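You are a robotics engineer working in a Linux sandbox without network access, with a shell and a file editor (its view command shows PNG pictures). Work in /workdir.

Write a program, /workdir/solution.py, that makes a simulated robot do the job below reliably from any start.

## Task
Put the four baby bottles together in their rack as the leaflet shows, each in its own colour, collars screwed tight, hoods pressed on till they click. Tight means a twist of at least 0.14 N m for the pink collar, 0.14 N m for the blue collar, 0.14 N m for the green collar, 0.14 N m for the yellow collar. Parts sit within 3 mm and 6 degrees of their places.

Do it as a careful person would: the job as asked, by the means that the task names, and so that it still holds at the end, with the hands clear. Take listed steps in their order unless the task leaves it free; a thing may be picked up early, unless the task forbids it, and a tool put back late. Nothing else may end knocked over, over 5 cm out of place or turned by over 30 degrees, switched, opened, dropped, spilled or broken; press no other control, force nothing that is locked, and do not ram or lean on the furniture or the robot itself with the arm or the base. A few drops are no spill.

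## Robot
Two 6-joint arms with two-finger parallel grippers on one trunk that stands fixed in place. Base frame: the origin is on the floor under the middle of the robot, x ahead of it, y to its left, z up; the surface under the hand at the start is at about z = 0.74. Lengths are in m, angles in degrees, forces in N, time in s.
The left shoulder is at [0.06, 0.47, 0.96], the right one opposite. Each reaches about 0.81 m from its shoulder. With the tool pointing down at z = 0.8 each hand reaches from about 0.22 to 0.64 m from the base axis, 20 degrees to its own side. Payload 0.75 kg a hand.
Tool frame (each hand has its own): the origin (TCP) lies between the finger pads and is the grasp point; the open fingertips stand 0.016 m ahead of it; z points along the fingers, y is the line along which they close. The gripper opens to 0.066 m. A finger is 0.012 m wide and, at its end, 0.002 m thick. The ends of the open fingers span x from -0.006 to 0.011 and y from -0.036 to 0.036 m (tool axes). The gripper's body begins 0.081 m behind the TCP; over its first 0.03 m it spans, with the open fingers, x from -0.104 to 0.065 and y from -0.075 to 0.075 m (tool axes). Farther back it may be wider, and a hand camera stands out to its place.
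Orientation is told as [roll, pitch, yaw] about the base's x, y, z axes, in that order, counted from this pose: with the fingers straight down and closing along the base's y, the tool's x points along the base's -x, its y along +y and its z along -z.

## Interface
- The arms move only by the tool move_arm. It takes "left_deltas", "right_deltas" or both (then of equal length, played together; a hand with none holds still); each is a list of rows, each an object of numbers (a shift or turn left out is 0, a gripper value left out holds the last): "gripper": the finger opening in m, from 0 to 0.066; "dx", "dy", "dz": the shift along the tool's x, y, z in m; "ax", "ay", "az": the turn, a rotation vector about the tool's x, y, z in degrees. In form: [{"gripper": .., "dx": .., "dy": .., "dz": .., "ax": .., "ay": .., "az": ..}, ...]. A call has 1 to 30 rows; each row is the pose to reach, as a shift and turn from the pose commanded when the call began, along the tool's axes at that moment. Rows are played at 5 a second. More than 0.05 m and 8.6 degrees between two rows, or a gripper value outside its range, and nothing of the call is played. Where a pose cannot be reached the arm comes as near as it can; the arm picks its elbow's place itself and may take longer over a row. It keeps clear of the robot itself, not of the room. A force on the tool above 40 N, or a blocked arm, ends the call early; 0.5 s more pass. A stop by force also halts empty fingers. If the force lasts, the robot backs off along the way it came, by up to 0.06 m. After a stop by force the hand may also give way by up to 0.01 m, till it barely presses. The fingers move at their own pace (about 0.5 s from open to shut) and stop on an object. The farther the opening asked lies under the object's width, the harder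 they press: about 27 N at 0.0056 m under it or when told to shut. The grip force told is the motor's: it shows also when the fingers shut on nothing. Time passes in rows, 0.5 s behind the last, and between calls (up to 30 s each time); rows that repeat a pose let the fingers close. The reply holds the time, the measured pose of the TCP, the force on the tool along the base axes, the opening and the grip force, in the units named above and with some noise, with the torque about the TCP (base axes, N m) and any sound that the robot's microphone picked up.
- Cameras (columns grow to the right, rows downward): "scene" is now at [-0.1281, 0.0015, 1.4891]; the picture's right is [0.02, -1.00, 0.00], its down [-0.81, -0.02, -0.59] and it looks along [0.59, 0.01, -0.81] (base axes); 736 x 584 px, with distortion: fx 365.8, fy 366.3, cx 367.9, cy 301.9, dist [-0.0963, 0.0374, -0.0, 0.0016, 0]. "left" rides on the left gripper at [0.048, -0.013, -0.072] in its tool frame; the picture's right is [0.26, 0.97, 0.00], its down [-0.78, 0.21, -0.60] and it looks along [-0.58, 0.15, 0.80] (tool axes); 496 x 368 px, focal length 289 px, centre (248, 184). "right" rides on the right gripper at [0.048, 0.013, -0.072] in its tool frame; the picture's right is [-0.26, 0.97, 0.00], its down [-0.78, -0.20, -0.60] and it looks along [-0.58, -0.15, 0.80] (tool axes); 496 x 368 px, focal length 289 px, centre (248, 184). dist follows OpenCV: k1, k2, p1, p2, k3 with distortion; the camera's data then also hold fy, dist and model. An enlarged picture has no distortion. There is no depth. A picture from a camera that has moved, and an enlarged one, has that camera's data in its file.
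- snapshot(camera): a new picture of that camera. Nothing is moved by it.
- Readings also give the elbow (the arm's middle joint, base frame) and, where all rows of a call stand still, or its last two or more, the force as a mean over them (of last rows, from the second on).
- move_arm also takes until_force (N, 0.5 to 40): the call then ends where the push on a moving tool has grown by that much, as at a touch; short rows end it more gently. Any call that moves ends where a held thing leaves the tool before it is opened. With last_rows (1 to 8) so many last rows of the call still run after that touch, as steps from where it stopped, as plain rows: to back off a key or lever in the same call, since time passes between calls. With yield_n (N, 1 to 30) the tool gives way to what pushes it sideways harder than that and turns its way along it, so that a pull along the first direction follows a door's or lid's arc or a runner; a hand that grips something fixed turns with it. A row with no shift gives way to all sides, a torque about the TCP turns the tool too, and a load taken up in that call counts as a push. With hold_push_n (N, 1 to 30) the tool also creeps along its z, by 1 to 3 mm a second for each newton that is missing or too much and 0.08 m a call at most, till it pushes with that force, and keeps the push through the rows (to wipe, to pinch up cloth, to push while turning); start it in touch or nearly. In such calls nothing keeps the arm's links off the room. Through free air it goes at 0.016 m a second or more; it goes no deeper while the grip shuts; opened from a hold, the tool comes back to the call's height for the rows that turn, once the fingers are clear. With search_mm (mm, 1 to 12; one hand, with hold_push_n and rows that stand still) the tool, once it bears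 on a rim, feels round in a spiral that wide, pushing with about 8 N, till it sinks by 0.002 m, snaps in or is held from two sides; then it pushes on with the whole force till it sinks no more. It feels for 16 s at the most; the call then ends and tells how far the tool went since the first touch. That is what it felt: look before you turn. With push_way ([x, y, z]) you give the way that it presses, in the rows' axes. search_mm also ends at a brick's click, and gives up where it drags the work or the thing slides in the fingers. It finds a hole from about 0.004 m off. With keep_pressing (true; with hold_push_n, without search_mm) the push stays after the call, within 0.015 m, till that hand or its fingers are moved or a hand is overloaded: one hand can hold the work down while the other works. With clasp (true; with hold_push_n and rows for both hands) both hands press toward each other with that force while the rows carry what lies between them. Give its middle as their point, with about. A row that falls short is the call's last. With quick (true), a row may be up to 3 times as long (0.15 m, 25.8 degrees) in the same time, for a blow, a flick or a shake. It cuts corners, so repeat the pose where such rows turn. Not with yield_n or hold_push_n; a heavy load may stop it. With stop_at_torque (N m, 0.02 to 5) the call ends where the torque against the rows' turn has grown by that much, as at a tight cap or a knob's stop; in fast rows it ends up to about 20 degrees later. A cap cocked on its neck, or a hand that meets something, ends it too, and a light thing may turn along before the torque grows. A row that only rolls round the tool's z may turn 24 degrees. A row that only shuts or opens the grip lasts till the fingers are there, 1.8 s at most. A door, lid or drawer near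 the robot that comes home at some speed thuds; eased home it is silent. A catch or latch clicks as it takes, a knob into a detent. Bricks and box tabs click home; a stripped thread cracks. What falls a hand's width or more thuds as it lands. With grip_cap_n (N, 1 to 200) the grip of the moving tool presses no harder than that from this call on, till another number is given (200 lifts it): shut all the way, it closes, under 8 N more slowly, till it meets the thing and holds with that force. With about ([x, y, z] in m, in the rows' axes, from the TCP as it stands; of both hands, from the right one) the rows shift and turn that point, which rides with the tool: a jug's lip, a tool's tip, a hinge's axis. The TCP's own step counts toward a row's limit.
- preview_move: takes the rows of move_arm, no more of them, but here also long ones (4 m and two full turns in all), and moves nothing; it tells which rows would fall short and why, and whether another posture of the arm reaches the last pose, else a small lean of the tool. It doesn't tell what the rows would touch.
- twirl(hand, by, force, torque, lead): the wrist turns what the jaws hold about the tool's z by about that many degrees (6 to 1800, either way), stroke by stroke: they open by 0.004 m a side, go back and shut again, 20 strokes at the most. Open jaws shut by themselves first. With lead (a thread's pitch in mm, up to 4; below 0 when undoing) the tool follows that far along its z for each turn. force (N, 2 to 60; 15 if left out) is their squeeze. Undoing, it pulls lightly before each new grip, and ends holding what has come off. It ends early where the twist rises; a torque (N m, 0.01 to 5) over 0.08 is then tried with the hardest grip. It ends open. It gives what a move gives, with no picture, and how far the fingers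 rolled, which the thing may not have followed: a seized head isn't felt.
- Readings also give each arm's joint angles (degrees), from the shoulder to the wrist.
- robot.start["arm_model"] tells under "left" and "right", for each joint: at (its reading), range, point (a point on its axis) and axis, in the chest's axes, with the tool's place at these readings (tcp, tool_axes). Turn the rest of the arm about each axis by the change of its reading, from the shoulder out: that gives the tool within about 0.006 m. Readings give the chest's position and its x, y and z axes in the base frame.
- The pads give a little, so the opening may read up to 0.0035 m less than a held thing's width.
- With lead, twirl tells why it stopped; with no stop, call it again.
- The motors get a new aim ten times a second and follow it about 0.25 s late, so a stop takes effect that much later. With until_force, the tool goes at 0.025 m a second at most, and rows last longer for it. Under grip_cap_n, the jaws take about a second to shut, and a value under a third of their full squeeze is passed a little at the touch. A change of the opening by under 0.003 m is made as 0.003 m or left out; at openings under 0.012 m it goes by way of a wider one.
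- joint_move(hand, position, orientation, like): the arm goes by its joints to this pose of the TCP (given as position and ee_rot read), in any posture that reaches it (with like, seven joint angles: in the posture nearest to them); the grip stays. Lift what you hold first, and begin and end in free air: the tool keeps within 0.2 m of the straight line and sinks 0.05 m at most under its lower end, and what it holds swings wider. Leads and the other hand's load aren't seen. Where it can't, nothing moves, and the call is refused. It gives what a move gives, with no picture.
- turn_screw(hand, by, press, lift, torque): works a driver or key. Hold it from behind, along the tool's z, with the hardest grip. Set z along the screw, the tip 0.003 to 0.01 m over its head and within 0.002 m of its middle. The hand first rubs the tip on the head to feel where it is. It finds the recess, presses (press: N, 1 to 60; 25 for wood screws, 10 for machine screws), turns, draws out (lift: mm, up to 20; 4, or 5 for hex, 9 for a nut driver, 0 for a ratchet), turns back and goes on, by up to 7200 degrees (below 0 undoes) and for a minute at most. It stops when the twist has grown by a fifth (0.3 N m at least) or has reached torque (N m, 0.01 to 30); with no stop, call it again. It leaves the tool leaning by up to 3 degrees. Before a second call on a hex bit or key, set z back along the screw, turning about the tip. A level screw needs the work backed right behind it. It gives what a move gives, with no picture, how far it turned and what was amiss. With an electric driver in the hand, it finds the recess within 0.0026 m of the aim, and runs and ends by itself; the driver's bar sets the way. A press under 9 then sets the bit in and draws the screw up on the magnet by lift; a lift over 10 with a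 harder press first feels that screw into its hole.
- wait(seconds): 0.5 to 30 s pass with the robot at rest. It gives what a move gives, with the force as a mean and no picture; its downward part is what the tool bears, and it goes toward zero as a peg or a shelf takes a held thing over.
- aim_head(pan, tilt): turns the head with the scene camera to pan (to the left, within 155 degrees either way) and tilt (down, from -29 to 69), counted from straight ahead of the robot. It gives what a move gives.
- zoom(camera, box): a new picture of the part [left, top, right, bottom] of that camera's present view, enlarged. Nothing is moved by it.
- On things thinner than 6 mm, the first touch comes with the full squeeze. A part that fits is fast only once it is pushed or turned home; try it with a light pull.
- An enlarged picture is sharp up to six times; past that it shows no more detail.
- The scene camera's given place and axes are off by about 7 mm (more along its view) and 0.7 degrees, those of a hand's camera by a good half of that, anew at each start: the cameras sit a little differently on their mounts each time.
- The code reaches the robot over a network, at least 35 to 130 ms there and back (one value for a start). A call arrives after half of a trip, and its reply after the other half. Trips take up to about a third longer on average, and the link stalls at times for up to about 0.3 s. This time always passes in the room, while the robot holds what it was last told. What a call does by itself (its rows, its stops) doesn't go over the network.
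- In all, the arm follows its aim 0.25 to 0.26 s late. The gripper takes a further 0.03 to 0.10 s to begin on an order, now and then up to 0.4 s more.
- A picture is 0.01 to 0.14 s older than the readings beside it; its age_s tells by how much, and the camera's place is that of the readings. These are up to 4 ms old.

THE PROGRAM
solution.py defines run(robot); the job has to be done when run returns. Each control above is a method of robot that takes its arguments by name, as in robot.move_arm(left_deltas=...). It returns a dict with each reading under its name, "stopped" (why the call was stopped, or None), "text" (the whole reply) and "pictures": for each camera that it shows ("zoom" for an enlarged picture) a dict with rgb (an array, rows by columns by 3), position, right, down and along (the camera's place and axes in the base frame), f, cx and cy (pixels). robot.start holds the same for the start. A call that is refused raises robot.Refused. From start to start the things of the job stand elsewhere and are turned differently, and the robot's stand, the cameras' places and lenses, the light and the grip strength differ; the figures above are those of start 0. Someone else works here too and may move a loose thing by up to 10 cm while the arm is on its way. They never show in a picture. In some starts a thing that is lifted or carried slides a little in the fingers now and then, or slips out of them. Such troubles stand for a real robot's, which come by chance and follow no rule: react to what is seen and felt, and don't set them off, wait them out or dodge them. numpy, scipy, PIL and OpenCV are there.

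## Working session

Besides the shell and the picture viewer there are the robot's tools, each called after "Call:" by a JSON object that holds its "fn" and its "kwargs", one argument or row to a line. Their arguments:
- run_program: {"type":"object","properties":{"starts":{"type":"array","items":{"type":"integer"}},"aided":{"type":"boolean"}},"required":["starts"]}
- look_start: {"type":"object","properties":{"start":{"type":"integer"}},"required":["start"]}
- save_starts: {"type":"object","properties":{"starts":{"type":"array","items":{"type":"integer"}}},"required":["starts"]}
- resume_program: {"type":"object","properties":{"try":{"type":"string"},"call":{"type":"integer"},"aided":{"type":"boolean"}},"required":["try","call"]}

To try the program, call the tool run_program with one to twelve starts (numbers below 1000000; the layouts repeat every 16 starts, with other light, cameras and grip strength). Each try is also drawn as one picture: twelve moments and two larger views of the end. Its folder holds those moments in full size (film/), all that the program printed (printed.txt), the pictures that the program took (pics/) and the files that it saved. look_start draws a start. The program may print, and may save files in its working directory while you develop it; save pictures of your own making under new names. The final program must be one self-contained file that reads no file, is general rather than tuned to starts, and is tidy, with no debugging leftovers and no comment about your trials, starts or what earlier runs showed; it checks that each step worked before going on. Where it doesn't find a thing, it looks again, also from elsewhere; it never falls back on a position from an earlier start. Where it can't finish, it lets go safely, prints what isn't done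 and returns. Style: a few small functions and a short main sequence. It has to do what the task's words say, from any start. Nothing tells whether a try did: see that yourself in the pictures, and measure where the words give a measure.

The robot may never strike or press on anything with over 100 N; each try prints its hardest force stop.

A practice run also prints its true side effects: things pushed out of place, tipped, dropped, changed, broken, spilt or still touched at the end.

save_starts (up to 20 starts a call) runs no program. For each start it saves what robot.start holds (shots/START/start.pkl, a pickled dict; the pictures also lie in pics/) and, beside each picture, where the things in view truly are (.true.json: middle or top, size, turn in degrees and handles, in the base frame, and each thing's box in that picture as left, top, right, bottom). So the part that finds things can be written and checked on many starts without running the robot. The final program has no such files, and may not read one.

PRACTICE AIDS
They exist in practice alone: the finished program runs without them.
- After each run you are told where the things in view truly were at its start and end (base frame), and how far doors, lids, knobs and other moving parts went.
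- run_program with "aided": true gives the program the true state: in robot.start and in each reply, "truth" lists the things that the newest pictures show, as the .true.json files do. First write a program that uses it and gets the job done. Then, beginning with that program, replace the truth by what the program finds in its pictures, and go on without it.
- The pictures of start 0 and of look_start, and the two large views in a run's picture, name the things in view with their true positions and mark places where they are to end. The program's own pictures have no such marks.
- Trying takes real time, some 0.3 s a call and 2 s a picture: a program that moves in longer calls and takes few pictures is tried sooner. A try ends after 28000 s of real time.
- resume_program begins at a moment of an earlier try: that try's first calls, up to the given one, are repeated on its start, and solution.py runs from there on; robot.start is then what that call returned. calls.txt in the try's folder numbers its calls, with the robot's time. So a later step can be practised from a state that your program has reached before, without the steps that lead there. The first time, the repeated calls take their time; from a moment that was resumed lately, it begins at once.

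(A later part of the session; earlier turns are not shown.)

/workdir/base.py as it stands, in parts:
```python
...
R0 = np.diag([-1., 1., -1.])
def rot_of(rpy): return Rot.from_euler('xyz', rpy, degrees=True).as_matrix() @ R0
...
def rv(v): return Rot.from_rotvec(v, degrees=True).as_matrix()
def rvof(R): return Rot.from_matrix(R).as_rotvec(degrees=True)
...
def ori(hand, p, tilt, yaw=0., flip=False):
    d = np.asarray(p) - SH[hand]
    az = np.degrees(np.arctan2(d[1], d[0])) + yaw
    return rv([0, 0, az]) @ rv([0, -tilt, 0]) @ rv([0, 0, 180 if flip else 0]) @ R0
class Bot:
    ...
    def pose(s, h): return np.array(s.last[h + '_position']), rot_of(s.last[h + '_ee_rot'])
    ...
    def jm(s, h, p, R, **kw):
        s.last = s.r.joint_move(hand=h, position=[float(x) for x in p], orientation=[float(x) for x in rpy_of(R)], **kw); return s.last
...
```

```bash
cd /workdir; cat > mont.py <<'E'
import cv2, numpy as np
def montage(ims, path, cols=3, scale=1., labels=None):
    ims=[cv2.resize(i,None,fx=scale,fy=scale,interpolation=cv2.INTER_AREA if scale<1 else cv2.INTER_CUBIC) for i in ims]
    h=max(i.shape[0] for i in ims); w=max(i.shape[1] for i in ims)
    rows=(len(ims)+cols-1)//cols
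    out=np.zeros((rows*h,cols*w,3),np.uint8)
    for k,i in enumerate(ims):
        i=np.ascontiguousarray(i)
        if labels is not None: cv2.putText(i,str(labels[k]),(3,14),0,.5,(255,0,0),1)
        out[(k//cols)*h:(k//cols)*h+i.shape[0],(k%cols)*w:(k%cols)*w+i.shape[1]]=i
    cv2.imwrite(path,out[:,:,::-1])
E
python3 -c "
import pickle
from mont import *
D=pickle.load(open('runs/004_start0/data.pkl','rb'))
print(len(D))
idx=[6,7,11,13,15,23,30,32,39]
montage([D[i]['pic']['rgb'] for i in idx],'v/a.png',labels=idx)
print(D[13]['reply']['truth'][0]); print({k:v for k,v in D[13]['pic'].items() if k!='rgb'})
"
```

```text
47
{'name': 'bottle rack', 'centre': [0.469, 0.14, 0.754], 'size': [0.17, 0.17, 0.029], 'yaw': -74.0, 'tilt': 0, 'foot_top_z': [0.74, 0.769]}
{'position': array([0.4232, 0.1587, 0.9304]), 'right': array([ 0.4065,  0.9136, -0.0026]), 'down': array([ 0.735 , -0.3254,  0.595 ]), 'along': array([ 0.5427, -0.2438, -0.8037]), 'f': 289.3, 'cx': 248.0, 'cy': 184.0, 'age_s': 0.102}
```

View /workdir/v/a.png

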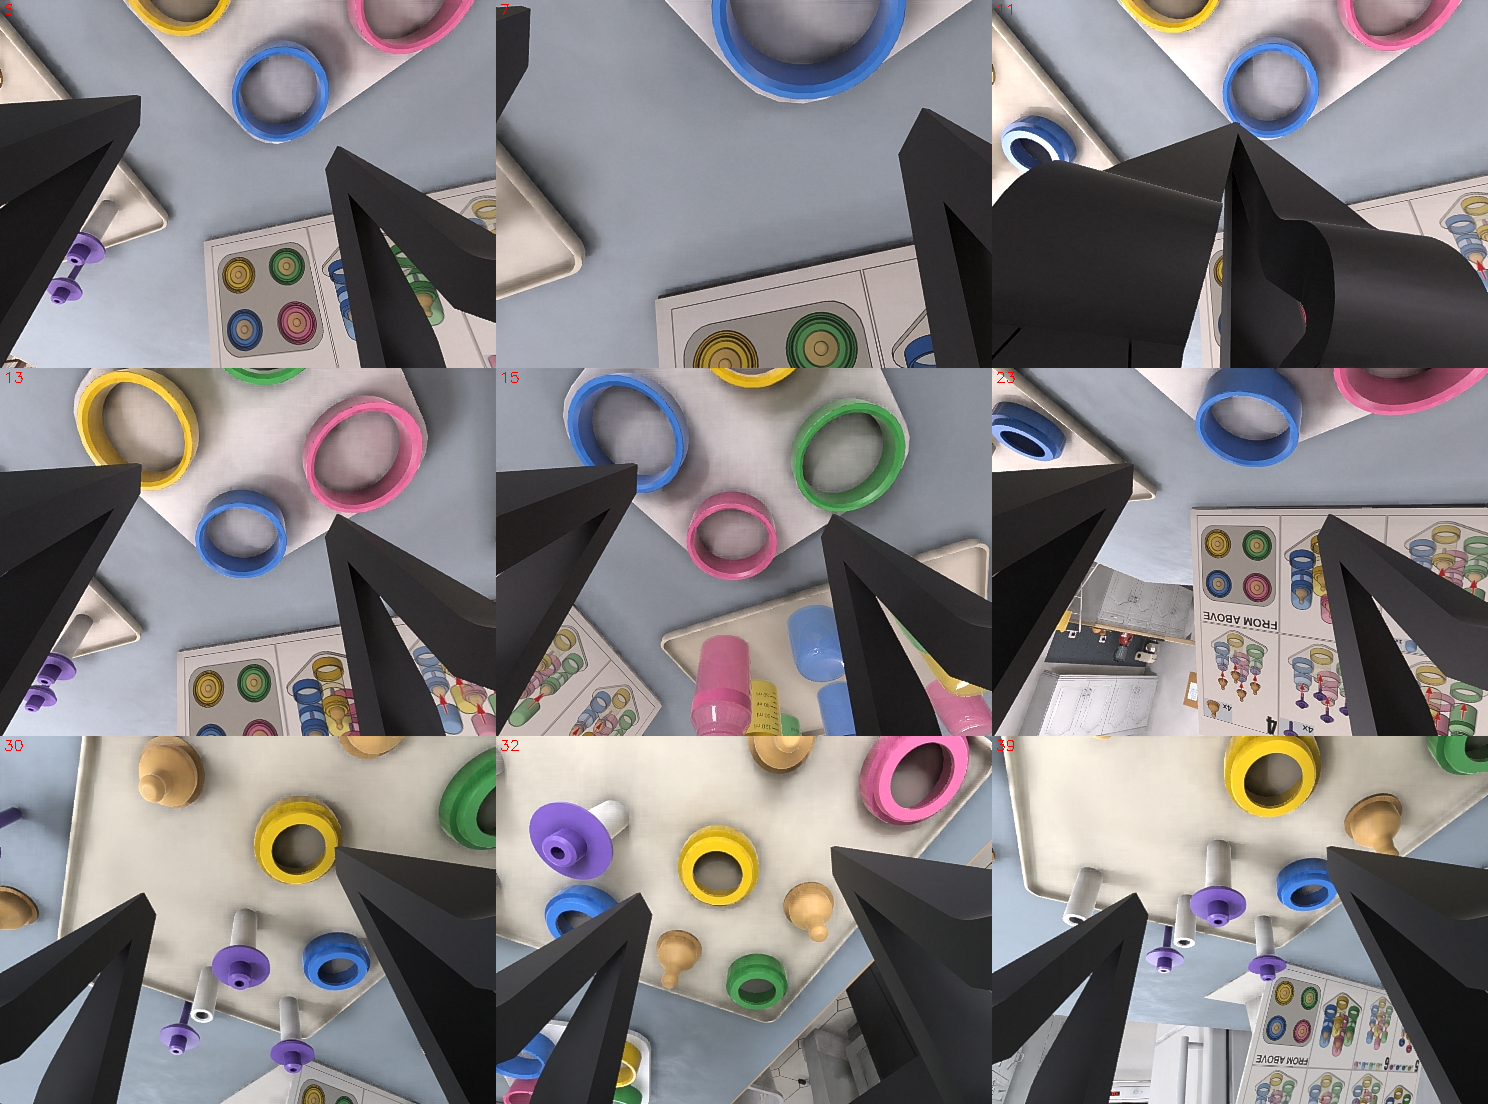

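```bash
cd /workdir; cat > vis0.py <<'E'
import numpy as np, cv2, pickle
from scipy.optimize import least_squares
from scipy.ndimage import map_coordinates
from base import *
class Cam:
    def __init__(s,p,c=None,R=None):
        s.p=p; s.c=np.array(p['position'],float) if c is None else c
        if R is None:
            U,_,V=np.linalg.svd(np.array([p['right'],p['down'],p['along']]).T); R=U@V
        s.R=R; s.f=p['f']; s.k=np.array([p['cx'],p['cy']])-.5; s.rgb=p['rgb']
    def proj(s,P):
        q=(np.asarray(P)-s.c)@s.R; return q[...,:2]/q[...,2:]*s.f+s.k
    def ray(s,uv):
        uv=np.asarray(uv,float); d=np.concatenate([(uv-s.k)/s.f,np.ones(uv.shape[:-1]+(1,))],-1)@s.R.T
        return d/np.linalg.norm(d,axis=-1,keepdims=True)
    def onz(s,uv,z):
        d=s.ray(uv); return s.c+d*((z-s.c[2])/d[...,2:])
    def moved(s,x,about=None):
        Q=rv(x[3:6]); about=s.c if about is None else about
        return Cam(s.p,about+Q@(s.c-about)+x[:3]/1000,Q@s.R)
def loadpic(path):
    import json
    p=json.load(open(path[:-4]+'.json')); p['rgb']=cv2.imread(path)[:,:,::-1].copy(); return p
def circle(c,r,n=72):
    t=np.linspace(0,2*np.pi,n,endpoint=False); return np.asarray(c)+r*np.c_[np.cos(t),np.sin(t),0*t]
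E
python3 -c "
from vis0 import *
from mont import *
p=loadpic('runs/002_start0/pics/010_zoom.png'); c=Cam(p)
# rectify on ring-top plane
xs=np.arange(600)*.0004; 
X,Y=np.meshgrid(.59-xs,.26-xs,indexing='ij')
uv=c.proj(np.stack([X,Y,0*X+.769],-1)).astype(np.float32)
im=cv2.remap(p['rgb'],uv[...,0],uv[...,1],cv2.INTER_CUBIC)
hsv=cv2.cvtColor(p['rgb'],cv2.COLOR_RGB2HSV)
for n,(u,v) in dict(pink=(212,745-582),blue=(452,702-582),green=(250,925-582),yel=(503,878-582),table=(100,50),plate=(350,330)).items(): print(n,p['rgb'][v,u],hsv[v,u])
montage([im],'v/a.png',cols=1,scale=1.6)
"
```

```text
pink [211 101 152] [166 133 211]
blue [ 54 113 206] [108 188 206]
green [ 76 164  90] [ 65 137 164]
yel [209 171  21] [ 24 229 209]
table [144 156 171] [107  40 171]
plate [221 221 229] [120   9 229]
```

View /workdir/v/a.png

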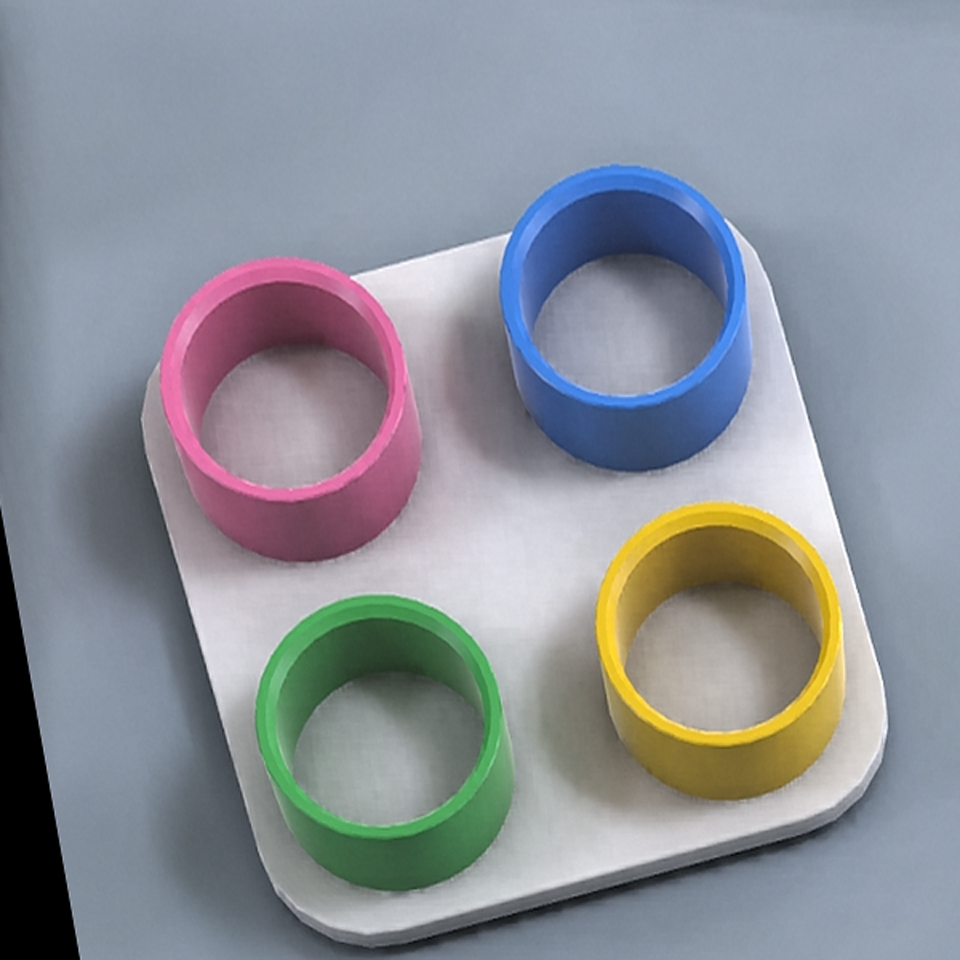

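```bash
cd /workdir; cat > vis1.py <<'E'
from vis0 import *
class Shape:
    """Solid of revolution; profile (r, z) in mm, anticlockwise."""
    def __init__(s, prof):
        s.p = p = np.array(prof, float) / 1000
        d = np.roll(p, -1, 0) - p; s.len = np.linalg.norm(d, axis=1); s.d = d
        s.n = np.c_[d[:, 1], -d[:, 0]] / s.len[:, None]
        s.z0 = p[:, 1].min() - .001; s.res = .0002
        g = (p - [0, s.z0]) / s.res
        s.mask = np.zeros((int(g[:, 1].max()) + 4, int(g[:, 0].max()) + 4), np.uint8)
        cv2.fillPoly(s.mask, [np.round((g - .5) * 16).astype(np.int32)], 1, shift=4)
        s.mid = np.array([0, 0, (p[:, 1].min() + p[:, 1].max()) / 2]); s.rad = np.hypot(p[:, 0], p[:, 1] - s.mid[2]).max()
    def inside(s, q):
        i = np.clip(((q[..., 2] - s.z0) / s.res).astype(int), 0, s.mask.shape[0] - 1)
        j = np.minimum((np.hypot(q[..., 0], q[..., 1]) / s.res).astype(int), s.mask.shape[1] - 1)
        return s.mask[i, j] > 0
    def hits(s, eye, P):
        """distance from the eye at which rays through P first meet the solid (inf if never)"""
        d = P - eye; d = d / np.linalg.norm(d, axis=1, keepdims=True)
        t0 = d @ (s.mid - eye); out = np.full(len(P), np.inf)
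        near = np.linalg.norm(eye + d * t0[:, None] - s.mid, axis=1) < s.rad
        t = t0[near, None] + np.arange(-s.rad, s.rad, .0008)
        h = s.inside(eye + d[near, None] * t[..., None])
        out[near] = np.where(h, t, np.inf).min(1, initial=np.inf)
        return out
    def contour(s, eye, gap=.002):
        rho, th = np.hypot(*eye[:2]), np.arctan2(eye[1], eye[0]); out = []
        for i, ((r, z), n) in enumerate(zip(s.p, s.n)):
            m = s.n[i - 1]
            face = lambda n, c: n[0] * (rho * c - r) + n[1] * (eye[2] - z)
            if r > 0 and m[0] * n[1] - m[1] * n[0] > 0:
                a = np.linspace(-np.pi, np.pi, int(2 * np.pi * r / gap) + 2, endpoint=False)
                g, h = face(m, np.cos(a)), face(n, np.cos(a)); k = g * h < 0
                nn = np.abs(h[k, None]) * m + np.abs(g[k, None]) * n
                out.append(np.c_[np.full(k.sum(), r), np.full(k.sum(), z), a[k], nn / np.linalg.norm(nn, axis=1, keepdims=True)])
            if abs(n[0]) > 1e-6 and r + s.d[i, 0] / 2 > 0:
                c = -face(n, 0) / (n[0] * rho + 1e-12)
                if abs(c) < 1:
                    k = int(s.len[i] / gap) + 1; q = s.p[i] + np.outer((np.arange(k) + .5) / k, s.d[i])
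                    out += [np.c_[q, np.full(k, a), np.tile(n, (k, 1))] for a in (np.arccos(c), -np.arccos(c))]
        r, z, a, nr, nz = np.vstack(out).T; c, sn = np.cos(a + th), np.sin(a + th)
        return np.c_[r * c, r * sn, z], np.c_[nr * c, nr * sn, nz]
def frame(axis):
    a = np.asarray(axis, float); a = a / np.linalg.norm(a)
    return Rot.align_vectors([a], [[0, 0, 1]])[0].as_matrix()
class Solid:
    def __init__(s, shape, col, p, R=np.eye(3)): s.shape, s.col, s.p, s.R = shape, col, np.array(p, float), R
    def hits(s, eye, P): return s.shape.hits((eye - s.p) @ s.R, (P - s.p) @ s.R)
    def moved(s, x, about=None):
        Q = rv(x[3:6]); about = s.p if about is None else about
        return Solid(s.shape, s.col, about + Q @ (s.p - about) + np.asarray(x[:3]) / 1000, Q @ s.R)
    def edges(s, cam, others=(), gap=.002, inner=False):
        P, N = s.shape.contour((cam.c - s.p) @ s.R, gap); P, N = P @ s.R.T + s.p, N @ s.R.T
        t = s.hits(cam.c, P + N * .0006); dist = np.linalg.norm(P - cam.c, axis=1)
        k = (t > dist) & np.isfinite(t) if inner else ~np.isfinite(t)
        for o in others:
            if o is not s:
                t = o.hits(cam.c, P + N * .0006); k &= ~np.isfinite(t) if o.col == s.col else t > dist
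        k &= (P - cam.c) @ cam.R[:, 2] > .01
        return P[k], N[k]
HUE = dict(pink=332, blue=215, green=130, yellow=48, vent=265, teat=33)
def like(rgb, col):
    hsv = cv2.cvtColor(rgb.astype(np.float32) / 255, cv2.COLOR_RGB2HSV)
    dh = np.abs((hsv[..., 0] - HUE[col] + 180) % 360 - 180)
    return np.clip((hsv[..., 1] - .2) / .2, 0, 1) * np.clip((28 - dh) / 12, 0, 1) * np.clip((hsv[..., 2] - .1) / .08, 0, 1)
def search(cam, col, P, N, reach):
    uv = cam.proj(P); n = cam.proj(P + N * 1e-4) - uv; n /= np.linalg.norm(n, axis=1, keepdims=True)
    t = np.arange(-reach - 4, reach + 4.1, .5); q = (uv[:, None] + n[:, None] * t[:, None]).astype(np.float32)
    H, W = cam.rgb.shape[:2]; tan = np.c_[-n[:, 1], n[:, 0]].astype(np.float32)[:, None]
    S = np.mean([cv2.remap(cam.rgb.astype(np.float32), *(q + k * tan).transpose(2, 0, 1), cv2.INTER_LINEAR, borderMode=cv2.BORDER_REPLICATE) for k in (-1, 0, 1)], 0)
    L = like(S, col)
    G = np.linalg.norm(S[:, 10:-6] - S[:, 6:-10], axis=2)
    gate = (L[:, 0:-16] + L[:, 3:-13] - L[:, 16:] - L[:, 13:-3]) / 2
    dark = S[:, 16:].max(2) < 60
    sc = np.clip(gate, 0, 1) * G * ~dark
    j = np.clip(sc.argmax(1), 1, sc.shape[1] - 2); i = np.arange(len(P))
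    for _ in range(2): j = np.clip(j + np.argmax([G[i, j - 1], G[i, j], G[i, j + 1]], 0) - 1, 1, sc.shape[1] - 2)
    a, b, c = G[i, j - 1], G[i, j], G[i, j + 1]
    off = t[8:-8][j] + .5 * np.clip((a - c) / (2 * (a - 2 * b + c) - 1e-6), -1, 1)
    e = uv + n * off[:, None]
    ok = (gate[i, j] > .3) & (b > 8) & (e > 3).all(1) & (e < [W - 4, H - 4]).all(1) & ~dark[i, j]
    return P[ok], e[ok], n[ok]
def gauss(res, n, prior=None, scale=1., its=5):
    x = np.zeros(n); W = np.zeros(n) if prior is None else 1 / np.asarray(prior, float) ** 2
    for _ in range(its):
        r = res(x); J = np.array([(res(x + 1e-2 * e) - r) / 1e-2 for e in np.eye(n)]).T
        w = 1 / (1 + (r / scale) ** 2); A = (J.T * w) @ J + np.diag(W + 1e-9)
        x = x - np.linalg.solve(A, (J.T * w) @ r + W * x)
    return x, res(x), A
def fit_cam(cam, solids, reaches=(30, 15, 8, 4, 3, 3), others=()):
    for reach in reaches:
        M = [search(cam, s.col, *E, reach) for s in solids for E in [s.edges(cam, list(solids) + list(others))] if len(E[0])]
        P, e, n = map(np.vstack, zip(*M))
        x, r, A = gauss(lambda x: ((cam.moved(x).proj(P) - e) * n).sum(1), 6, [5] * 3 + [3] * 3, max(.5, reach / 5))
        cam = cam.moved(x)
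    return cam, r
def draw(cam, solids, scale=2, inner=True):
    im = cv2.resize(cam.rgb, None, fx=scale, fy=scale, interpolation=cv2.INTER_CUBIC)
    for s in solids:
        for inn in ((False, True) if inner else (False,)):
            for u in cam.proj(s.edges(cam, solids, inner=inn)[0]):
                if np.abs(u).max() < 1e4: cv2.circle(im, tuple(np.round(((u + .5) * scale - .5) * 16).astype(int)), 16, (255, 0, 0) if not inn else (255, 255, 255), -1, cv2.LINE_AA, 4)
    return im
def ring_shape(ro=30.5, ri=26.5, h=22, ch=2): return Shape([(ri, 0), (ro, 0), (ro, h), (ri + ch, h), (ri, h - ch * 1.5)])
def rack(c, yaw, shape, z=.7465, pitch=.088):
    R = rv([0, 0, yaw + 90])
    return [Solid(shape, col, [c[0], c[1], z] + R @ [a * pitch / 2, b * pitch / 2, 0]) for col, a, b in (('pink', 1, 1), ('blue', 1, -1), ('green', -1, 1), ('yellow', -1, -1))]
E
cat > t1.py <<'E'
from vis1 import *
from mont import *
D=pickle.load(open('runs/004_start0/data.pkl','rb'))
S=rack([.469,.14],-74,ring_shape()); ims=[]
cams=[]
def init(cam,S):
    # coarse rotation search on colour maps
    L={s.col:cv2.GaussianBlur(like(cam.rgb,s.col),(0,0),3) for s in S}; best=(-1,None)
    pts=[(s.col,circle(s.p+[0,0,.02],.0285,24)) for s in S]
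    for a in np.arange(-7,7.1,1):
        for b in np.arange(-7,7.1,1):
            c=cam.moved(np.r_[0,0,0,cam.R@[a,b,0]]); sc=sum(map_coordinates(L[k],c.proj(P).T[::-1],order=1).sum() for k,P in pts)
            if sc>best[0]: best=(sc,c)
    return best[1]
for i in list(range(7))+list(range(8,30)):
    d=D[i]; c0=Cam(d['pic']); c,r=fit_cam(init(c0,S),S,(12,8,6,4,3,3)); cams.append((i,c))
    st=d['state']; p=np.array(st['left_position']); R=rot_of(st['left_ee_rot'])
    Q=c.R@c0.R.T; pt=c.c+Q@(p-c0.c)
    print(i,st['left_joint angles'],'rot',np.round(rvof(Q),1),'tool',np.round(R.T@rvof(Q),1),'tcp',np.round((pt-p)*1000,1),len(r),np.round(np.median(abs(r)),2))
    ims.append(draw(c,S))
pickle.dump([(i,c.c,c.R) for i,c in cams],open('camfit.pkl','wb'))
montage([ims[k][:500] for k in (2,12,14,22)],'v/a.png',cols=2,scale=.75)
E
time python3 t1.py
```

```text
0 [36.8, 20.3, 0.0, 83.7, 0.1, 76.1, -0.1] rot [-2.1  1.4  0.5] tool [ 2.6 -0.1 -0.5] tcp [ 3.3  2.8 -5.1] 766 0.44
1 [36.9, 23.0, 0.0, 89.5, 0.1, 68.1, 0.2] rot [-1.7  1.6  0.8] tool [ 2.3  0.2 -0.8] tcp [ 3.6  2.1 -3.1] 680 0.54
2 [40.3, 36.2, 0.0, 71.1, 0.4, 72.6, -0.3] rot [-2.   1.3  0.6] tool [ 2.4 -0.3 -0.6] tcp [ 2.7  4.2 -4. ] 638 0.46
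3 [40.1, 36.2, 0.0, 70.4, -0.1, 73.3, 0.2] rot [-1.9  1.3  0.6] tool [ 2.3 -0.3 -0.6] tcp [ 2.1  3.9 -4.2] 634 0.44
4 [39.8, 36.2, 0.0, 71.1, 0.3, 73.3, -0.2] rot [-2.   1.3  0.6] tool [ 2.4 -0.3 -0.6] tcp [ 2.2  4.  -4. ] 641 0.41
5 [40.1, 53.6, 0.0, 40.3, -0.1, 86.6, 0.0] rot [-2.1  1.1  0.2] tool [ 2.3 -0.5 -0.2] tcp [ 0.9  5.1 -3.7] 384 0.59
6 [40.1, 53.0, 0.0, 39.3, 0.0, 87.7, 0.0] rot [-1.9  1.1  0.2] tool [ 2.2 -0.4 -0.2] tcp [ 1.   4.6 -3.8] 384 0.54
8 [40.0, 53.0, 0.0, 39.3, 0.1, 87.7, -0.1] rot [-2.   1.1  0.2] tool [ 2.2 -0.4 -0.2] tcp [ 1.   4.7 -4.2] 380 0.62
9 [40.0, 52.4, 0.0, 40.2, 0.0, 86.7, -0.1] rot [-2.1  1.5  0.1] tool [ 2.6 -0.2 -0.2] tcp [ 1.7  5.2 -3.8] 370 0.54
10 [40.0, 52.4, 0.0, 39.9, 0.1, 87.2, -0.1] rot [-1.9  1.3  0.2] tool [ 2.3 -0.2 -0.2] tcp [ 1.5  4.5 -4.1] 366 0.52
11 [40.0, 52.4, 0.0, 39.9, 0.0, 87.2, -0.1] rot [-2.   1.2  0.2] tool [ 2.3 -0.3 -0.2] tcp [ 1.2  4.7 -3.6] 379 0.51
12 [40.0, 52.4, 0.0, 39.9, -0.2, 87.2, -0.1] rot [-1.9  1.3  0.2] tool [ 2.3 -0.2 -0.2] tcp [ 1.6  4.8 -3.7] 377 0.51
13 [38.9, 40.2, 0.0, 67.6, 0.3, 72.3, -0.1] rot [-2.   1.2  0.6] tool [ 2.3 -0.4 -0.6] tcp [ 1.8  3.9 -3.8] 584 0.46
14 [38.7, 40.1, 0.0, 67.2, -0.2, 73.0, 45.4] rot [-2.   1.3  0.6] tool [ 1.8  1.5 -0.6] tcp [-1.1  4.5 -4.1] 487 0.52
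15 [38.9, 40.1, 0.0, 67.1, 0.2, 72.3, 89.9] rot [-2.   1.3  0.6] tool [ 0.2  2.4 -0.6] tcp [-4.1  2.9 -3.1] 565 0.58
16 [39.0, 40.1, 0.0, 67.4, -0.1, 72.1, 135.0] rot [-2.3  0.7  0.6] tool [-0.9  2.2 -0.6] tcp [-5.3 -0.4 -2.3] 509 0.43
17 [38.9, 37.8, 0.0, 62.0, -0.1, 80.7, 45.0] rot [-2.2  1.1  0.3] tool [ 2.1  1.3 -0.3] tcp [-2.3  5.2 -5.4] 579 0.45
18 [38.9, 40.2, 0.0, 67.2, -0.1, 72.3, -45.2] rot [-1.9  1.3  0.7] tool [ 1.5 -1.8 -0.7] tcp [ 4.2  0.5 -3.9] 485 0.57
19 [38.9, 40.4, 0.0, 67.7, 0.1, 72.2, -90.2] rot [-2.4  1.9  0.7] tool [-0.1 -3.  -0.7] tcp [ 3.8 -1.6 -3.6] 510 0.6
20 [38.9, 40.4, 0.0, 67.0, -0.1, 72.7, -135.2] rot [-1.9  1.   0.7] tool [-1.7 -1.2 -0.7] tcp [-0.4 -4.1 -3. ] 472 0.56
21 [39.0, 36.4, 0.0, 55.1, 0.0, 88.6, 0.0] rot [-2.4  1.2  0.1] tool [ 2.6 -0.6 -0.1] tcp [ 1.1  5.3 -5.9] 597 0.33
22 [38.9, 28.2, 0.0, 91.1, 0.2, 40.0, -0.1] rot [-1.5  2.4  0.8] tool [ 2.2  0.9 -1.7] tcp [ 5.7  4.9 -1.7] 376 0.65
23 [38.9, 23.8, 0.0, 104.8, -0.4, 16.2, 0.1] rot [-0.3  2.1  1.9] tool [ 0.1  1.4 -2.5] tcp [ 5.5  5.2 -0.5] 220 0.55
24 [43.0, 30.3, 0.0, 87.6, -15.4, 46.5, 43.4] rot [-1.6  1.4  0.9] tool [ 1.4  1.1 -1.5] tcp [ 0.2  6.4 -4. ] 390 0.51
25 [34.7, 30.5, 0.0, 87.5, 15.3, 46.5, -43.4] rot [-1.7  1.9  0.4] tool [ 2.1 -0.9 -1.2] tcp [ 7.2  2.7 -1.8] 375 0.71
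26 [41.0, 52.9, 0.0, 45.7, 0.1, 101.4, 0.2] rot [-2.5  1.5  0.4] tool [ 2.8 -0.5  0.6] tcp [ 2.2  4.5 -3.6] 669 0.4
27 [40.3, 18.7, 0.0, 93.8, -0.2, 67.3, 0.1] rot [-1.4  1.8  0.8] tool [ 2.3  0.4 -0.8] tcp [ 4.   2.  -2.2] 736 0.52
28 [51.3, 37.9, 0.0, 61.7, 0.0, 80.4, 0.0] rot [-2.2  2.2  0.3] tool [ 3.1 -0.4 -0.3] tcp [ 5.1  6.6 -2.7] 504 0.5
29 [46.9, 11.7, 0.0, 84.9, 0.2, 73.4, -0.2] rot [-1.8  2.   0.2] tool [ 2.7  0.1 -0.6] tcp [ 6.1  4.2 -5.5] 718 0.38
real	0m4.573s
user	0m4.414s
sys	0m0.353s
```

View /workdir/v/a.png

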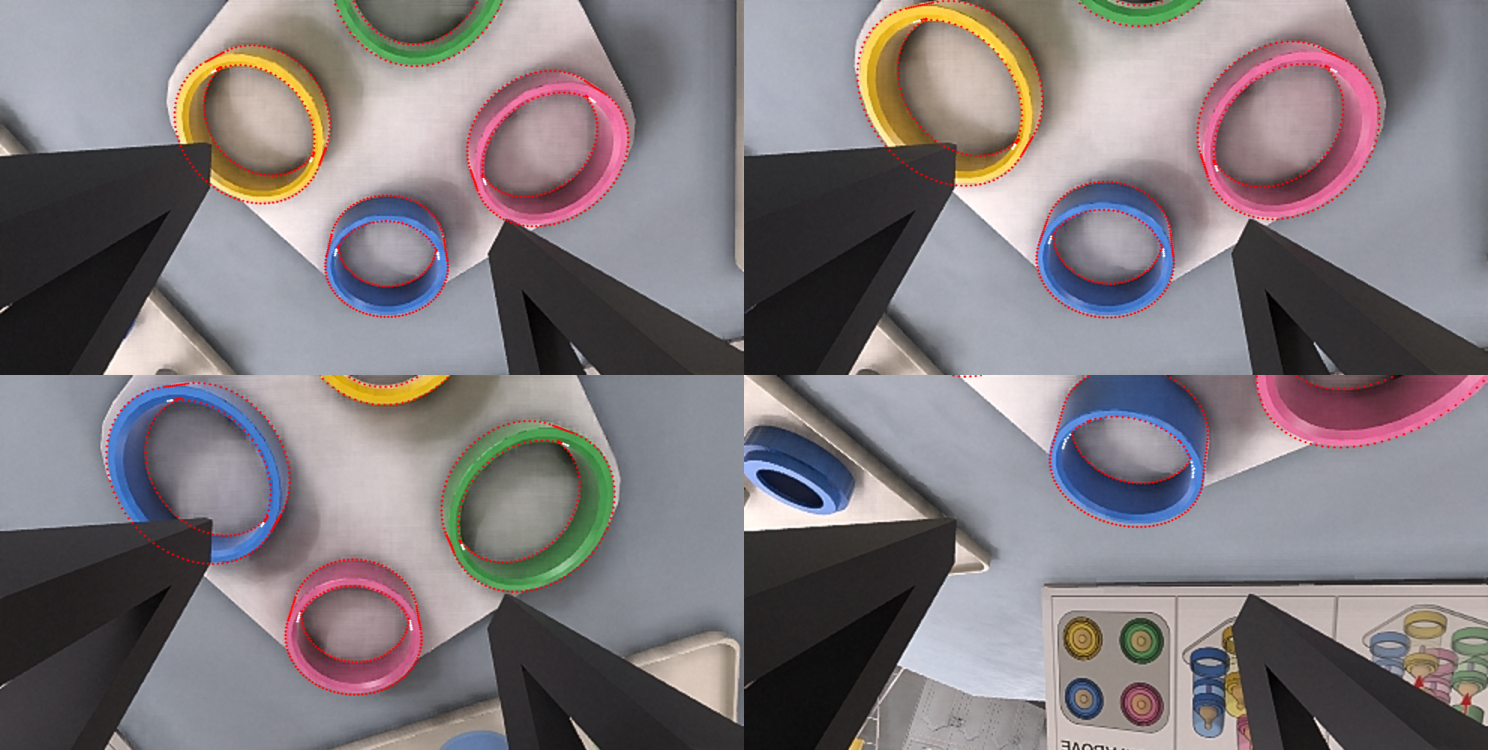

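```bash
cd /workdir; cat > t2.py <<'E'
from vis1 import *
D=pickle.load(open('runs/004_start0/data.pkl','rb'))
cams={i:Cam(D[i]['pic'],c,R) for i,c,R in pickle.load(open('camfit.pkl','rb'))}
use=[0,1,2,13,14,15,16,17,18,19,20,21,24,25,26,27,28,29]
def cost(v,keep=False):
    S=rack([.469,.14],-74,ring_shape(*v),z=.769-v[2]/1000); R=[]
    for i in (cams if keep else use):
        c,r=fit_cam(cams[i],S,(4,3,3)); R.append(r)
        if keep: cams[i]=c
    r=np.concatenate(R); return np.mean(np.log1p((r/.5)**2)),np.median(r),np.median(abs(r))
v=np.array([30.5,26.5,22,2.]); best=cost(v); print(best)
for st in (1,.5,.25):
  for rep in range(2):
    for k,s in enumerate((.4,.4,1,.6)):
        for sg in (1,-1):
            w=v.copy(); w[k]+=sg*st*s; c=cost(w)
            if c[0]<best[0]: best,v=c,w; break
  print(v,best); cost(v,True)
pickle.dump([(i,c.c,c.R) for i,c in cams.items()],open('camfit2.pkl','wb'))
E
time python3 t2.py
cat > t3.py <<'E'
from vis1 import *
D=pickle.load(open('runs/004_start0/data.pkl','rb'))
st0=pickle.load(open('shots/0/start.pkl','rb')); M=st0['arm_model']['left']
J=[0,1,3,4,5,6]
def fk(q):
    R=np.eye(3); t=np.zeros(3); ax=[]; pt=[]
    for j,a in zip(J,q):
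        u=np.array(M['axis'][j]); u=u/np.linalg.norm(u); p=np.array(M['point'][j])+[0,0,.96]
        ax.append(R@u); pt.append(R@p+t)
        Q=rv(u*(a-M['at'][j])); t=t+R@(p-Q@p); R=R@Q
    return R@(np.array(M['tcp'])+[0,0,.96])+t, R@np.array(M['tool_axes']).T, np.array(ax), np.array(pt)
rows=[]
for i,c,R in pickle.load(open('camfit2.pkl','rb')):
    if i in (22,23): continue
    d=D[i]; st=d['state']; q=np.array(st['left_joint angles'])[J]; p,T,ax,pt=fk(q)
    pr=np.array(st['left_position']); Tr=rot_of(st['left_ee_rot'])
    if i%6==0: print('fk err',np.round((p-pr)*1000,1),np.round(rvof(T@Tr.T),2))
    c0=Cam(d['pic']); rows.append((i,q,c0,c,R,pr,Tr,ax,pt))
    if i%6==0: print(np.round(Tr.T@(c0.c-pr),4))
def res(x,full=False):
    out=[]
    for i,q,c0,c,R,pr,Tr,ax,pt in rows:
        lever=np.hypot(*(pr-pt[1])[:2]); 
        dq=x[:6].copy(); dq[1]+=x[16]*(lever-.5); dq[2]+=x[17]*(np.hypot(*(pr-pt[2])[:2])-.3)
        w=(ax*dq[:,None]).sum(0); tv=(np.cross(ax,pr-pt)*np.radians(dq)[:,None]).sum(0)
        Tt=rv(w)@Tr; ptt=pr+tv
        cm=ptt+Tt@(Tr.T@(c0.c-pr)+x[6:9]/1000); Rm=Tt@rv(x[9:12])@Tr.T@c0.R
        W=rv([0,0,x[15]]); cw=W@(c-[.469,.14,0])+[.469,.14,0]+x[12:15]/1000; Rw=W@R
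        # compare at a point 12 cm ahead of the camera
        e=(cw+Rw[:,2]*.12-cm-Rm[:,2]*.12)*1000
        out.append(np.r_[e,rvof(Rw@Rm.T)*3])
    return np.array(out) if full else np.r_[np.ravel(out),x/np.r_[[5]*6,[3]*3,[.5]*3,[.5]*3,.5,5,5]*.3]
s=least_squares(res,np.zeros(18)); print(np.round(s.x,2)); r=res(s.x,True); r[:,3:]/=3
for row,e in zip(rows,r): print(row[0],np.round(e,2))
print(r.std(0))
E
python3 t3.py
```

```text
(np.float64(0.9595583461474171), np.float64(0.14076165857461773), np.float64(0.47615896103383326))
[30.5 26.1 20.   1.4] (np.float64(0.6559619631650181), np.float64(0.056091017892737134), np.float64(0.26968659050995275))
[30.7 26.1 19.   1.1] (np.float64(0.6092455104284938), np.float64(0.01895879303181955), np.float64(0.22099455322610878))
[30.7  26.   19.    1.25] (np.float64(0.6062722676303973), np.float64(0.04917487186702549), np.float64(0.21779600130726762))
fk err [-0.  -0.1 -0.2] [ 0.03  0.03 -0.04]
[ 0.0461 -0.0134 -0.0711]
fk err [0.5 0.3 0.3] [-0.03 -0.04  0.04]
[ 0.0462 -0.0134 -0.0713]
fk err [0.1 0.1 0.3] [-0.03 -0.04 -0.07]
[ 0.0464 -0.0139 -0.0713]
fk err [-0.3 -0.1  0. ] [ 0.01  0.01 -0.09]
[ 0.0463 -0.0139 -0.0704]
fk err [0.4 0.  0.3] [ 0.01 -0.08  0.04]
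[ 0.0464 -0.0138 -0.0704]
[-0.83  0.27 -0.48  2.31  0.11 -0.4   0.56  5.06  2.46  0.18 -0.14 -0.04
  1.59 -1.41 -0.01  0.51 -1.07  3.96]
0 [ 0.83 -0.63 -0.98 -0.22  0.1  -0.02]
1 [ 0.2  -1.15 -0.29 -0.07 -0.04 -0.05]
2 [ 0.04 -0.07  0.02  0.08 -0.11 -0.05]
3 [-0.43 -0.22 -0.03  0.06 -0.16 -0.01]
4 [-0.39 -0.14  0.09  0.07 -0.15 -0.03]
5 [-0.62  0.54  0.16  0.03 -0.02  0.02]
6 [-0.11  0.3  -0.4   0.14  0.17  0.07]
8 [-0.25  0.41 -0.27  0.08  0.2   0.07]
9 [-0.08  0.58 -0.12 -0.02  0.21  0.03]
10 [-0.1   0.51 -0.16 -0.02  0.16  0.03]
11 [-0.32  0.41 -0.01  0.    0.06  0.09]
12 [-0.04  0.49 -0.15  0.08  0.08  0.08]
13 [-0.63 -0.43  0.36  0.11 -0.13 -0.02]
14 [-0.32 -0.34  0.15 -0.    0.03 -0.06]
15 [-0.01  0.03  0.4  -0.1   0.18 -0.02]
16 [ 0.52 -0.28  1.21 -0.24 -0.03 -0.01]
17 [-0.57 -0.05 -1.42 -0.08 -0.01  0.01]
18 [-0.5  -0.35  0.75 -0.04 -0.15 -0.01]
19 [-0.8  -0.05  0.44 -0.02  0.   -0.01]
20 [-0.47  0.26  0.47 -0.1   0.03 -0.01]
21 [-0.66  0.27 -1.66 -0.09 -0.25  0.13]
24 [-0.65 -0.9   1.73 -0.16 -0.08 -0.15]
25 [-0.87 -0.24  0.66 -0.24 -0.1  -0.1 ]
26 [-0.02 -0.22 -0.28  0.16 -0.01 -0.  ]
27 [ 0.96 -0.73  0.12 -0.02  0.1  -0.07]
28 [ 2.02  1.78  0.63 -0.15 -0.06 -0.01]
29 [ 2.73  0.72 -1.43 -0.27 -0.09  0.  ]
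[0.81479321 0.58122208 0.74243233 0.11881838 0.12086021 0.0586039 ]
real	0m33.977s
user	0m33.878s
sys	0m0.088s
```

```bash
cd /workdir; sed -i 's/cw=W@(c-\[.469,.14,0\])+\[.469,.14,0\]/cw=W@(c-[.469,.14,.769])*(1+x[18]\/100)+[.469,.14,.769]/; s/\.5,5,5\]/.5,5,5,5]/; s/np.zeros(18)/np.zeros(19)/' t3.py; python3 t3.py | tail -31; python3 -c "
from vis1 import *
D=pickle.load(open('runs/004_start0/data.pkl','rb'))
for i in (0,6,7,8,13,14,15,16,19,20,21,22,23,30,32,35):
    d=D[i]; h=d['cam']; st=d['state']; c=Cam(d['pic']); T=rot_of(st[h+'_ee_rot']); p=np.array(st[h+'_position'])
    print(i,np.round(T.T@(c.c-p)*1000,1),np.round(T.T@c.R[:,2],3),np.round(T.T@c.R[:,0],3))
print(D[0]['reply'].keys(),D[0]['reply']['text'])
"
```

```text
[ 0.0464 -0.0138 -0.0704]
[-0.82 -0.37  0.19  2.32 -0.07 -0.47  1.57  4.59 -0.42  0.16 -0.09 -0.13
  0.2  -0.23  0.23  0.52  0.8  -0.76  2.36]
0 [ 0.51  0.61  0.08 -0.14  0.21 -0.03]
1 [ 0.01 -0.08 -0.23 -0.03  0.02 -0.05]
2 [ 0.02 -0.16 -0.24  0.09 -0.11 -0.05]
3 [-0.4  -0.23 -0.21  0.07 -0.15 -0.01]
4 [-0.34 -0.13 -0.15  0.07 -0.15 -0.03]
5 [-0.19  0.26  0.12 -0.01 -0.06  0.02]
6 [ 0.32  0.01 -0.2   0.11  0.13  0.07]
8 [ 0.19  0.13 -0.08  0.05  0.16  0.07]
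9 [ 0.4   0.31  0.08 -0.04  0.18  0.04]
10 [ 0.35  0.24  0.08 -0.05  0.13  0.03]
11 [ 0.13  0.14  0.23 -0.03  0.02  0.09]
12 [0.42 0.23 0.09 0.06 0.05 0.08]
13 [-0.27 -0.37 -0.22  0.09 -0.15 -0.02]
14 [-0.03 -0.14 -0.36  0.02 -0.   -0.06]
15 [ 0.14  0.1  -0.1  -0.04  0.16 -0.03]
16 [ 0.63 -0.34  0.69 -0.16 -0.02 -0.02]
17 [-0.47  0.21 -0.92 -0.04 -0.02  0.01]
18 [-0.04 -0.37  0.2  -0.06 -0.13 -0.01]
19 [-0.38 -0.21 -0.17 -0.03  0.05 -0.01]
20 [-0.16  0.05 -0.06 -0.07  0.1  -0.02]
21 [-0.55  0.55 -0.12 -0.06 -0.22  0.13]
24 [-0.35 -0.4   0.51 -0.01 -0.   -0.12]
25 [-0.64 -0.24 -0.58 -0.19  0.05 -0.15]
26 [-0.31 -0.28 -0.29 -0.01 -0.2   0.01]
27 [ 0.08 -0.06  0.41  0.05  0.19 -0.07]
28 [ 0.19 -0.21  1.13 -0.14 -0.05 -0.01]
29 [ 0.68  0.48  0.24 -0.02  0.14 -0.  ]
[0.36009155 0.28267305 0.3901256  0.07685791 0.12438796 0.0609682 ]
0 [ 46.1 -13.4 -71.1] [-0.576  0.153  0.803] [ 0.256  0.967 -0.001]
6 [ 46.2 -13.4 -71.3] [-0.577  0.154  0.802] [ 0.257  0.966 -0.001]
7 [ 46.2 -13.4 -71.3] [-0.577  0.154  0.802] [ 0.257  0.966 -0.001]
8 [ 46.1 -13.3 -71.2] [-0.577  0.154  0.802] [ 0.256  0.967 -0.001]
13 [ 46.3 -13.6 -70.9] [-0.577  0.155  0.802] [ 0.257  0.966 -0.002]
14 [ 46.  -13.4 -71.1] [-0.577  0.154  0.802] [ 0.257  0.966 -0.001]
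15 [ 46.3 -13.6 -71.1] [-0.578  0.153  0.802] [ 0.256  0.967 -0.   ]
16 [ 45.9 -13.  -70.1] [-0.58   0.154  0.8  ] [ 0.256  0.967 -0.001]
19 [ 46.4 -13.5 -71.2] [-0.576  0.152  0.803] [0.256 0.967 0.001]
20 [ 46.1 -13.4 -71.1] [-0.576  0.152  0.803] [0.257 0.966 0.001]
21 [ 46.3 -13.2 -71. ] [-0.576  0.154  0.803] [ 0.256  0.967 -0.001]
22 [ 46.7 -13.1 -70.7] [-0.577  0.154  0.802] [ 0.255  0.967 -0.002]
23 [ 46.2 -13.7 -70.9] [-0.577  0.154  0.802] [ 0.256  0.967 -0.002]
30 [ 48.6  11.6 -71.6] [-0.578 -0.152  0.802] [-0.255  0.967 -0.   ]
32 [ 48.4  11.5 -72.1] [-0.577 -0.154  0.802] [-0.255  0.967  0.002]
35 [ 48.5  11.6 -71.5] [-0.577 -0.152  0.803] [-0.256  0.967 -0.001]
dict_keys(['stopped', 'text', 'taken', 'truth']) taken
```

```bash
cd /workdir
cat > kin.py <<'E'
J=[0,1,3,4,5,6]
class Kin:
    def __init__(s,start,h):
        M=start['arm_model'][h]; s.h=h
        s.ax=np.array(M['axis'])[J]; s.ax/=np.linalg.norm(s.ax,axis=1,keepdims=True)
        s.pt=np.array(M['point'])[J]+start['chest position']; s.at=np.array(M['at'])[J]
        s.p=np.array(M['tcp'])+start['chest position']; U,_,V=np.linalg.svd(np.array(M['tool_axes']).T); s.R=U@V
    def fk(s,q):
        R=np.eye(3); t=np.zeros(3); ax=[]; pt=[]
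        for u,p,Q in zip(s.ax,s.pt,rv(s.ax*(q-s.at)[:,None])):
            ax.append(R@u); pt.append(R@p+t); t=t+R@(p-Q@p); R=R@Q
        p=R@s.p+t; ax=np.array(ax)
        return p,R@s.R,np.vstack([np.radians(np.cross(ax,p-np.array(pt))).T*1000,ax.T])
    def ik(s,p,R,q):
        q=np.array(q,float)
        for _ in range(30):
            a,A,Jm=s.fk(q); e=np.r_[(p-a)*1000,rvof(R@A.T)]
            if abs(e).max()<1e-3: break
            d=np.linalg.solve(Jm.T@Jm+1e-4*np.eye(6),Jm.T@e); q+=d*min(1,15/abs(d).max())
        return q
E
cat > exp.py <<'E'
def run(robot):
    b = Bot(robot); D=[]; rng=np.random.default_rng(0)
    for h,p,tilt in (('left',[.44,.2,.92],0),('right',[.5,-.06,.92],30)):
        K=Kin(robot.start,h); p=np.array(p); R=ori(h,p,tilt)
        b.jm(h,p,R); q=K.ik(p,R,np.array(b.last[h+'_joint angles'])[J]); q0=q.copy()
        def go(qs,tag):
            nonlocal q
            p0,Ra,_=K.fk(q); rows=[]
            for x in qs:
                p1,R1,_=K.fk(x); rows.append(dict(zip(('dx','dy','dz','ax','ay','az'),map(float,np.r_[Ra.T@(p1-p0),rvof(Ra.T@R1)]))))
            b.last=robot.move_arm(**{h+'_deltas':rows}); q=qs[-1].copy(); log(tag)
        def log(tag):
            pr,Rr=b.pose(h); qr=np.array(b.last[h+'_joint angles'])[J]
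            D.append(dict(h=h,tag=tag,cmd=q.copy(),qr=qr,qi=K.ik(pr,Rr,qr),t=b.last['time_s'],F=np.r_[b.last[h+'_force'],b.last[h+'_torque']],elbow=b.last[h+'_elbow'],J=K.fk(qr)[2]))
        log('jm')
        for sg,n in ((1,12),(-1,20),(1,16)):
            for i in range(n): go([q+sg*.15*np.array([1,1,-1,1,1,1])],'ramp')
        for i in range(3): b.last=robot.wait(seconds=1); log('wait')
        for i in range(16):
            t=q0+rng.uniform(-3,3,6); go([q+(t-q)*k/3 for k in (1,2,3)],'jump')
            if i%2: b.last=robot.wait(seconds=.5); log('wait')
        if h=='left': b.jm(h,[.25,.55,1.05],R0)
    pickle.dump(D,open('data.pkl','wb'))
E
cat base.py kin.py exp.py > solution.py
```

```text
(no output)
```

Call:
{"fn": "run_program", "kwargs": {
  "starts": [0,1]
}}

```text
start 0: the program ran to its end; ended at 152 s after 153 calls; force stops 0; side effects: none; picture: runs/005_start0/film.png
truly, at the start (base frame, m): bottle rack middle [0.469, 0.14, 0.754], turned -74.0 degrees; pink feeding bottle middle [0.567, 0.327, 0.793], turned -119.0 degrees; vent tube middle [0.495, -0.335, 0.768], turned 104.0 degrees; teat middle [0.351, -0.168, 0.765], turned -90.0 degrees; blue feeding bottle middle [0.477, 0.453, 0.793], turned -73.0 degrees; vent tube middle [0.567, -0.084, 0.782], turned -90.0 degrees; teat middle [0.423, -0.085, 0.765], turned -90.0 degrees; green feeding bottle middle [0.565, 0.497, 0.793], turned -69.0 degrees; vent tube middle [0.619, -0.17, 0.768], turned -5.0 degrees; teat middle [0.424, -0.251, 0.765], turned -90.0 degrees; yellow feeding bottle middle [0.566, 0.412, 0.793], turned -44.0 degrees; vent tube middle [0.495, -0.167, 0.782], turned -90.0 degrees; teat middle [0.579, -0.336, 0.761], turned -127.0 degrees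; pink collar middle [0.35, -0.267, 0.753], turned -36.0 degrees; pink hood middle [0.354, 0.495, 0.769], turned -179.0 degrees; blue collar middle [0.495, -0.084, 0.753], turned -90.0 degrees
truly, at the end (base frame, m): bottle rack middle [0.469, 0.14, 0.754], turned -74.0 degrees; pink feeding bottle middle [0.567, 0.327, 0.793], turned -119.0 degrees; vent tube middle [0.495, -0.335, 0.768], turned 104.0 degrees; teat middle [0.351, -0.168, 0.765], turned -90.0 degrees; blue feeding bottle middle [0.477, 0.453, 0.793], turned -73.0 degrees; vent tube middle [0.567, -0.084, 0.782], turned -90.0 degrees; teat middle [0.423, -0.085, 0.765], turned -90.0 degrees; green feeding bottle middle [0.565, 0.497, 0.793], turned -69.0 degrees; vent tube middle [0.619, -0.17, 0.768], turned -5.0 degrees; teat middle [0.424, -0.251, 0.765], turned -90.0 degrees; yellow feeding bottle middle [0.566, 0.412, 0.793], turned -44.0 degrees; vent tube middle [0.495, -0.167, 0.782], turned -90.0 degrees; teat middle [0.579, -0.336, 0.761], turned -127.0 degrees; pink collar middle [0.35, -0.267, 0.753], turned -36.0 degrees; pink hood middle [0.354, 0.495, 0.769], turned -179.0 degrees; blue collar middle [0.495, -0.084, 0.753], turned -90.0 degrees

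start 1: the program ran to its end; ended at 152 s after 153 calls; force stops 0; side effects: none; picture: runs/005_start1/film.png
truly, at the start (base frame, m): bottle rack middle [0.549, -0.005, 0.754], turned -88.0 degrees; pink feeding bottle middle [0.613, 0.166, 0.793], turned -121.0 degrees; vent tube middle [0.544, -0.376, 0.772], turned 6.0 degrees; teat middle [0.407, -0.323, 0.765], turned -90.0 degrees; blue feeding bottle middle [0.646, 0.417, 0.789], turned -76.0 degrees; vent tube middle [0.692, -0.234, 0.752], turned -142.0 degrees; teat middle [0.479, -0.24, 0.765], turned -90.0 degrees; green feeding bottle middle [0.577, 0.411, 0.789], turned 6.0 degrees; vent tube middle [0.623, -0.323, 0.782], turned -90.0 degrees; teat middle [0.492, -0.473, 0.761], turned 49.0 degrees; yellow feeding bottle middle [0.621, 0.259, 0.793], turned 14.0 degrees; vent tube middle [0.684, -0.299, 0.768], turned -103.0 degrees; teat middle [0.633, -0.478, 0.761], turned 3.0 degrees; pink collar middle [0.407, -0.406, 0.753], turned -90.0 degrees; pink hood middle [0.474, 0.415, 0.765], turned -12.0 degrees; blue collar middle [0.551, -0.24, 0.753], turned -90.0 degrees
truly, at the end (base frame, m): bottle rack middle [0.549, -0.005, 0.754], turned -88.0 degrees; pink feeding bottle middle [0.613, 0.166, 0.793], turned -121.0 degrees; vent tube middle [0.544, -0.376, 0.772], turned 6.0 degrees; teat middle [0.407, -0.323, 0.765], turned -90.0 degrees; blue feeding bottle middle [0.646, 0.417, 0.789], turned -76.0 degrees; vent tube middle [0.692, -0.234, 0.752], turned -142.0 degrees; teat middle [0.479, -0.24, 0.765], turned -90.0 degrees; green feeding bottle middle [0.577, 0.411, 0.789], turned 6.0 degrees; vent tube middle [0.623, -0.323, 0.782], turned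 -90.0 degrees; teat middle [0.492, -0.473, 0.761], turned 49.0 degrees; yellow feeding bottle middle [0.621, 0.259, 0.793], turned 14.0 degrees; vent tube middle [0.684, -0.299, 0.768], turned -103.0 degrees; teat middle [0.633, -0.478, 0.761], turned 3.0 degrees; pink collar middle [0.407, -0.406, 0.753], turned -90.0 degrees; pink hood middle [0.474, 0.415, 0.765], turned -12.0 degrees; blue collar middle [0.551, -0.24, 0.753], turned -90.0 degrees
```

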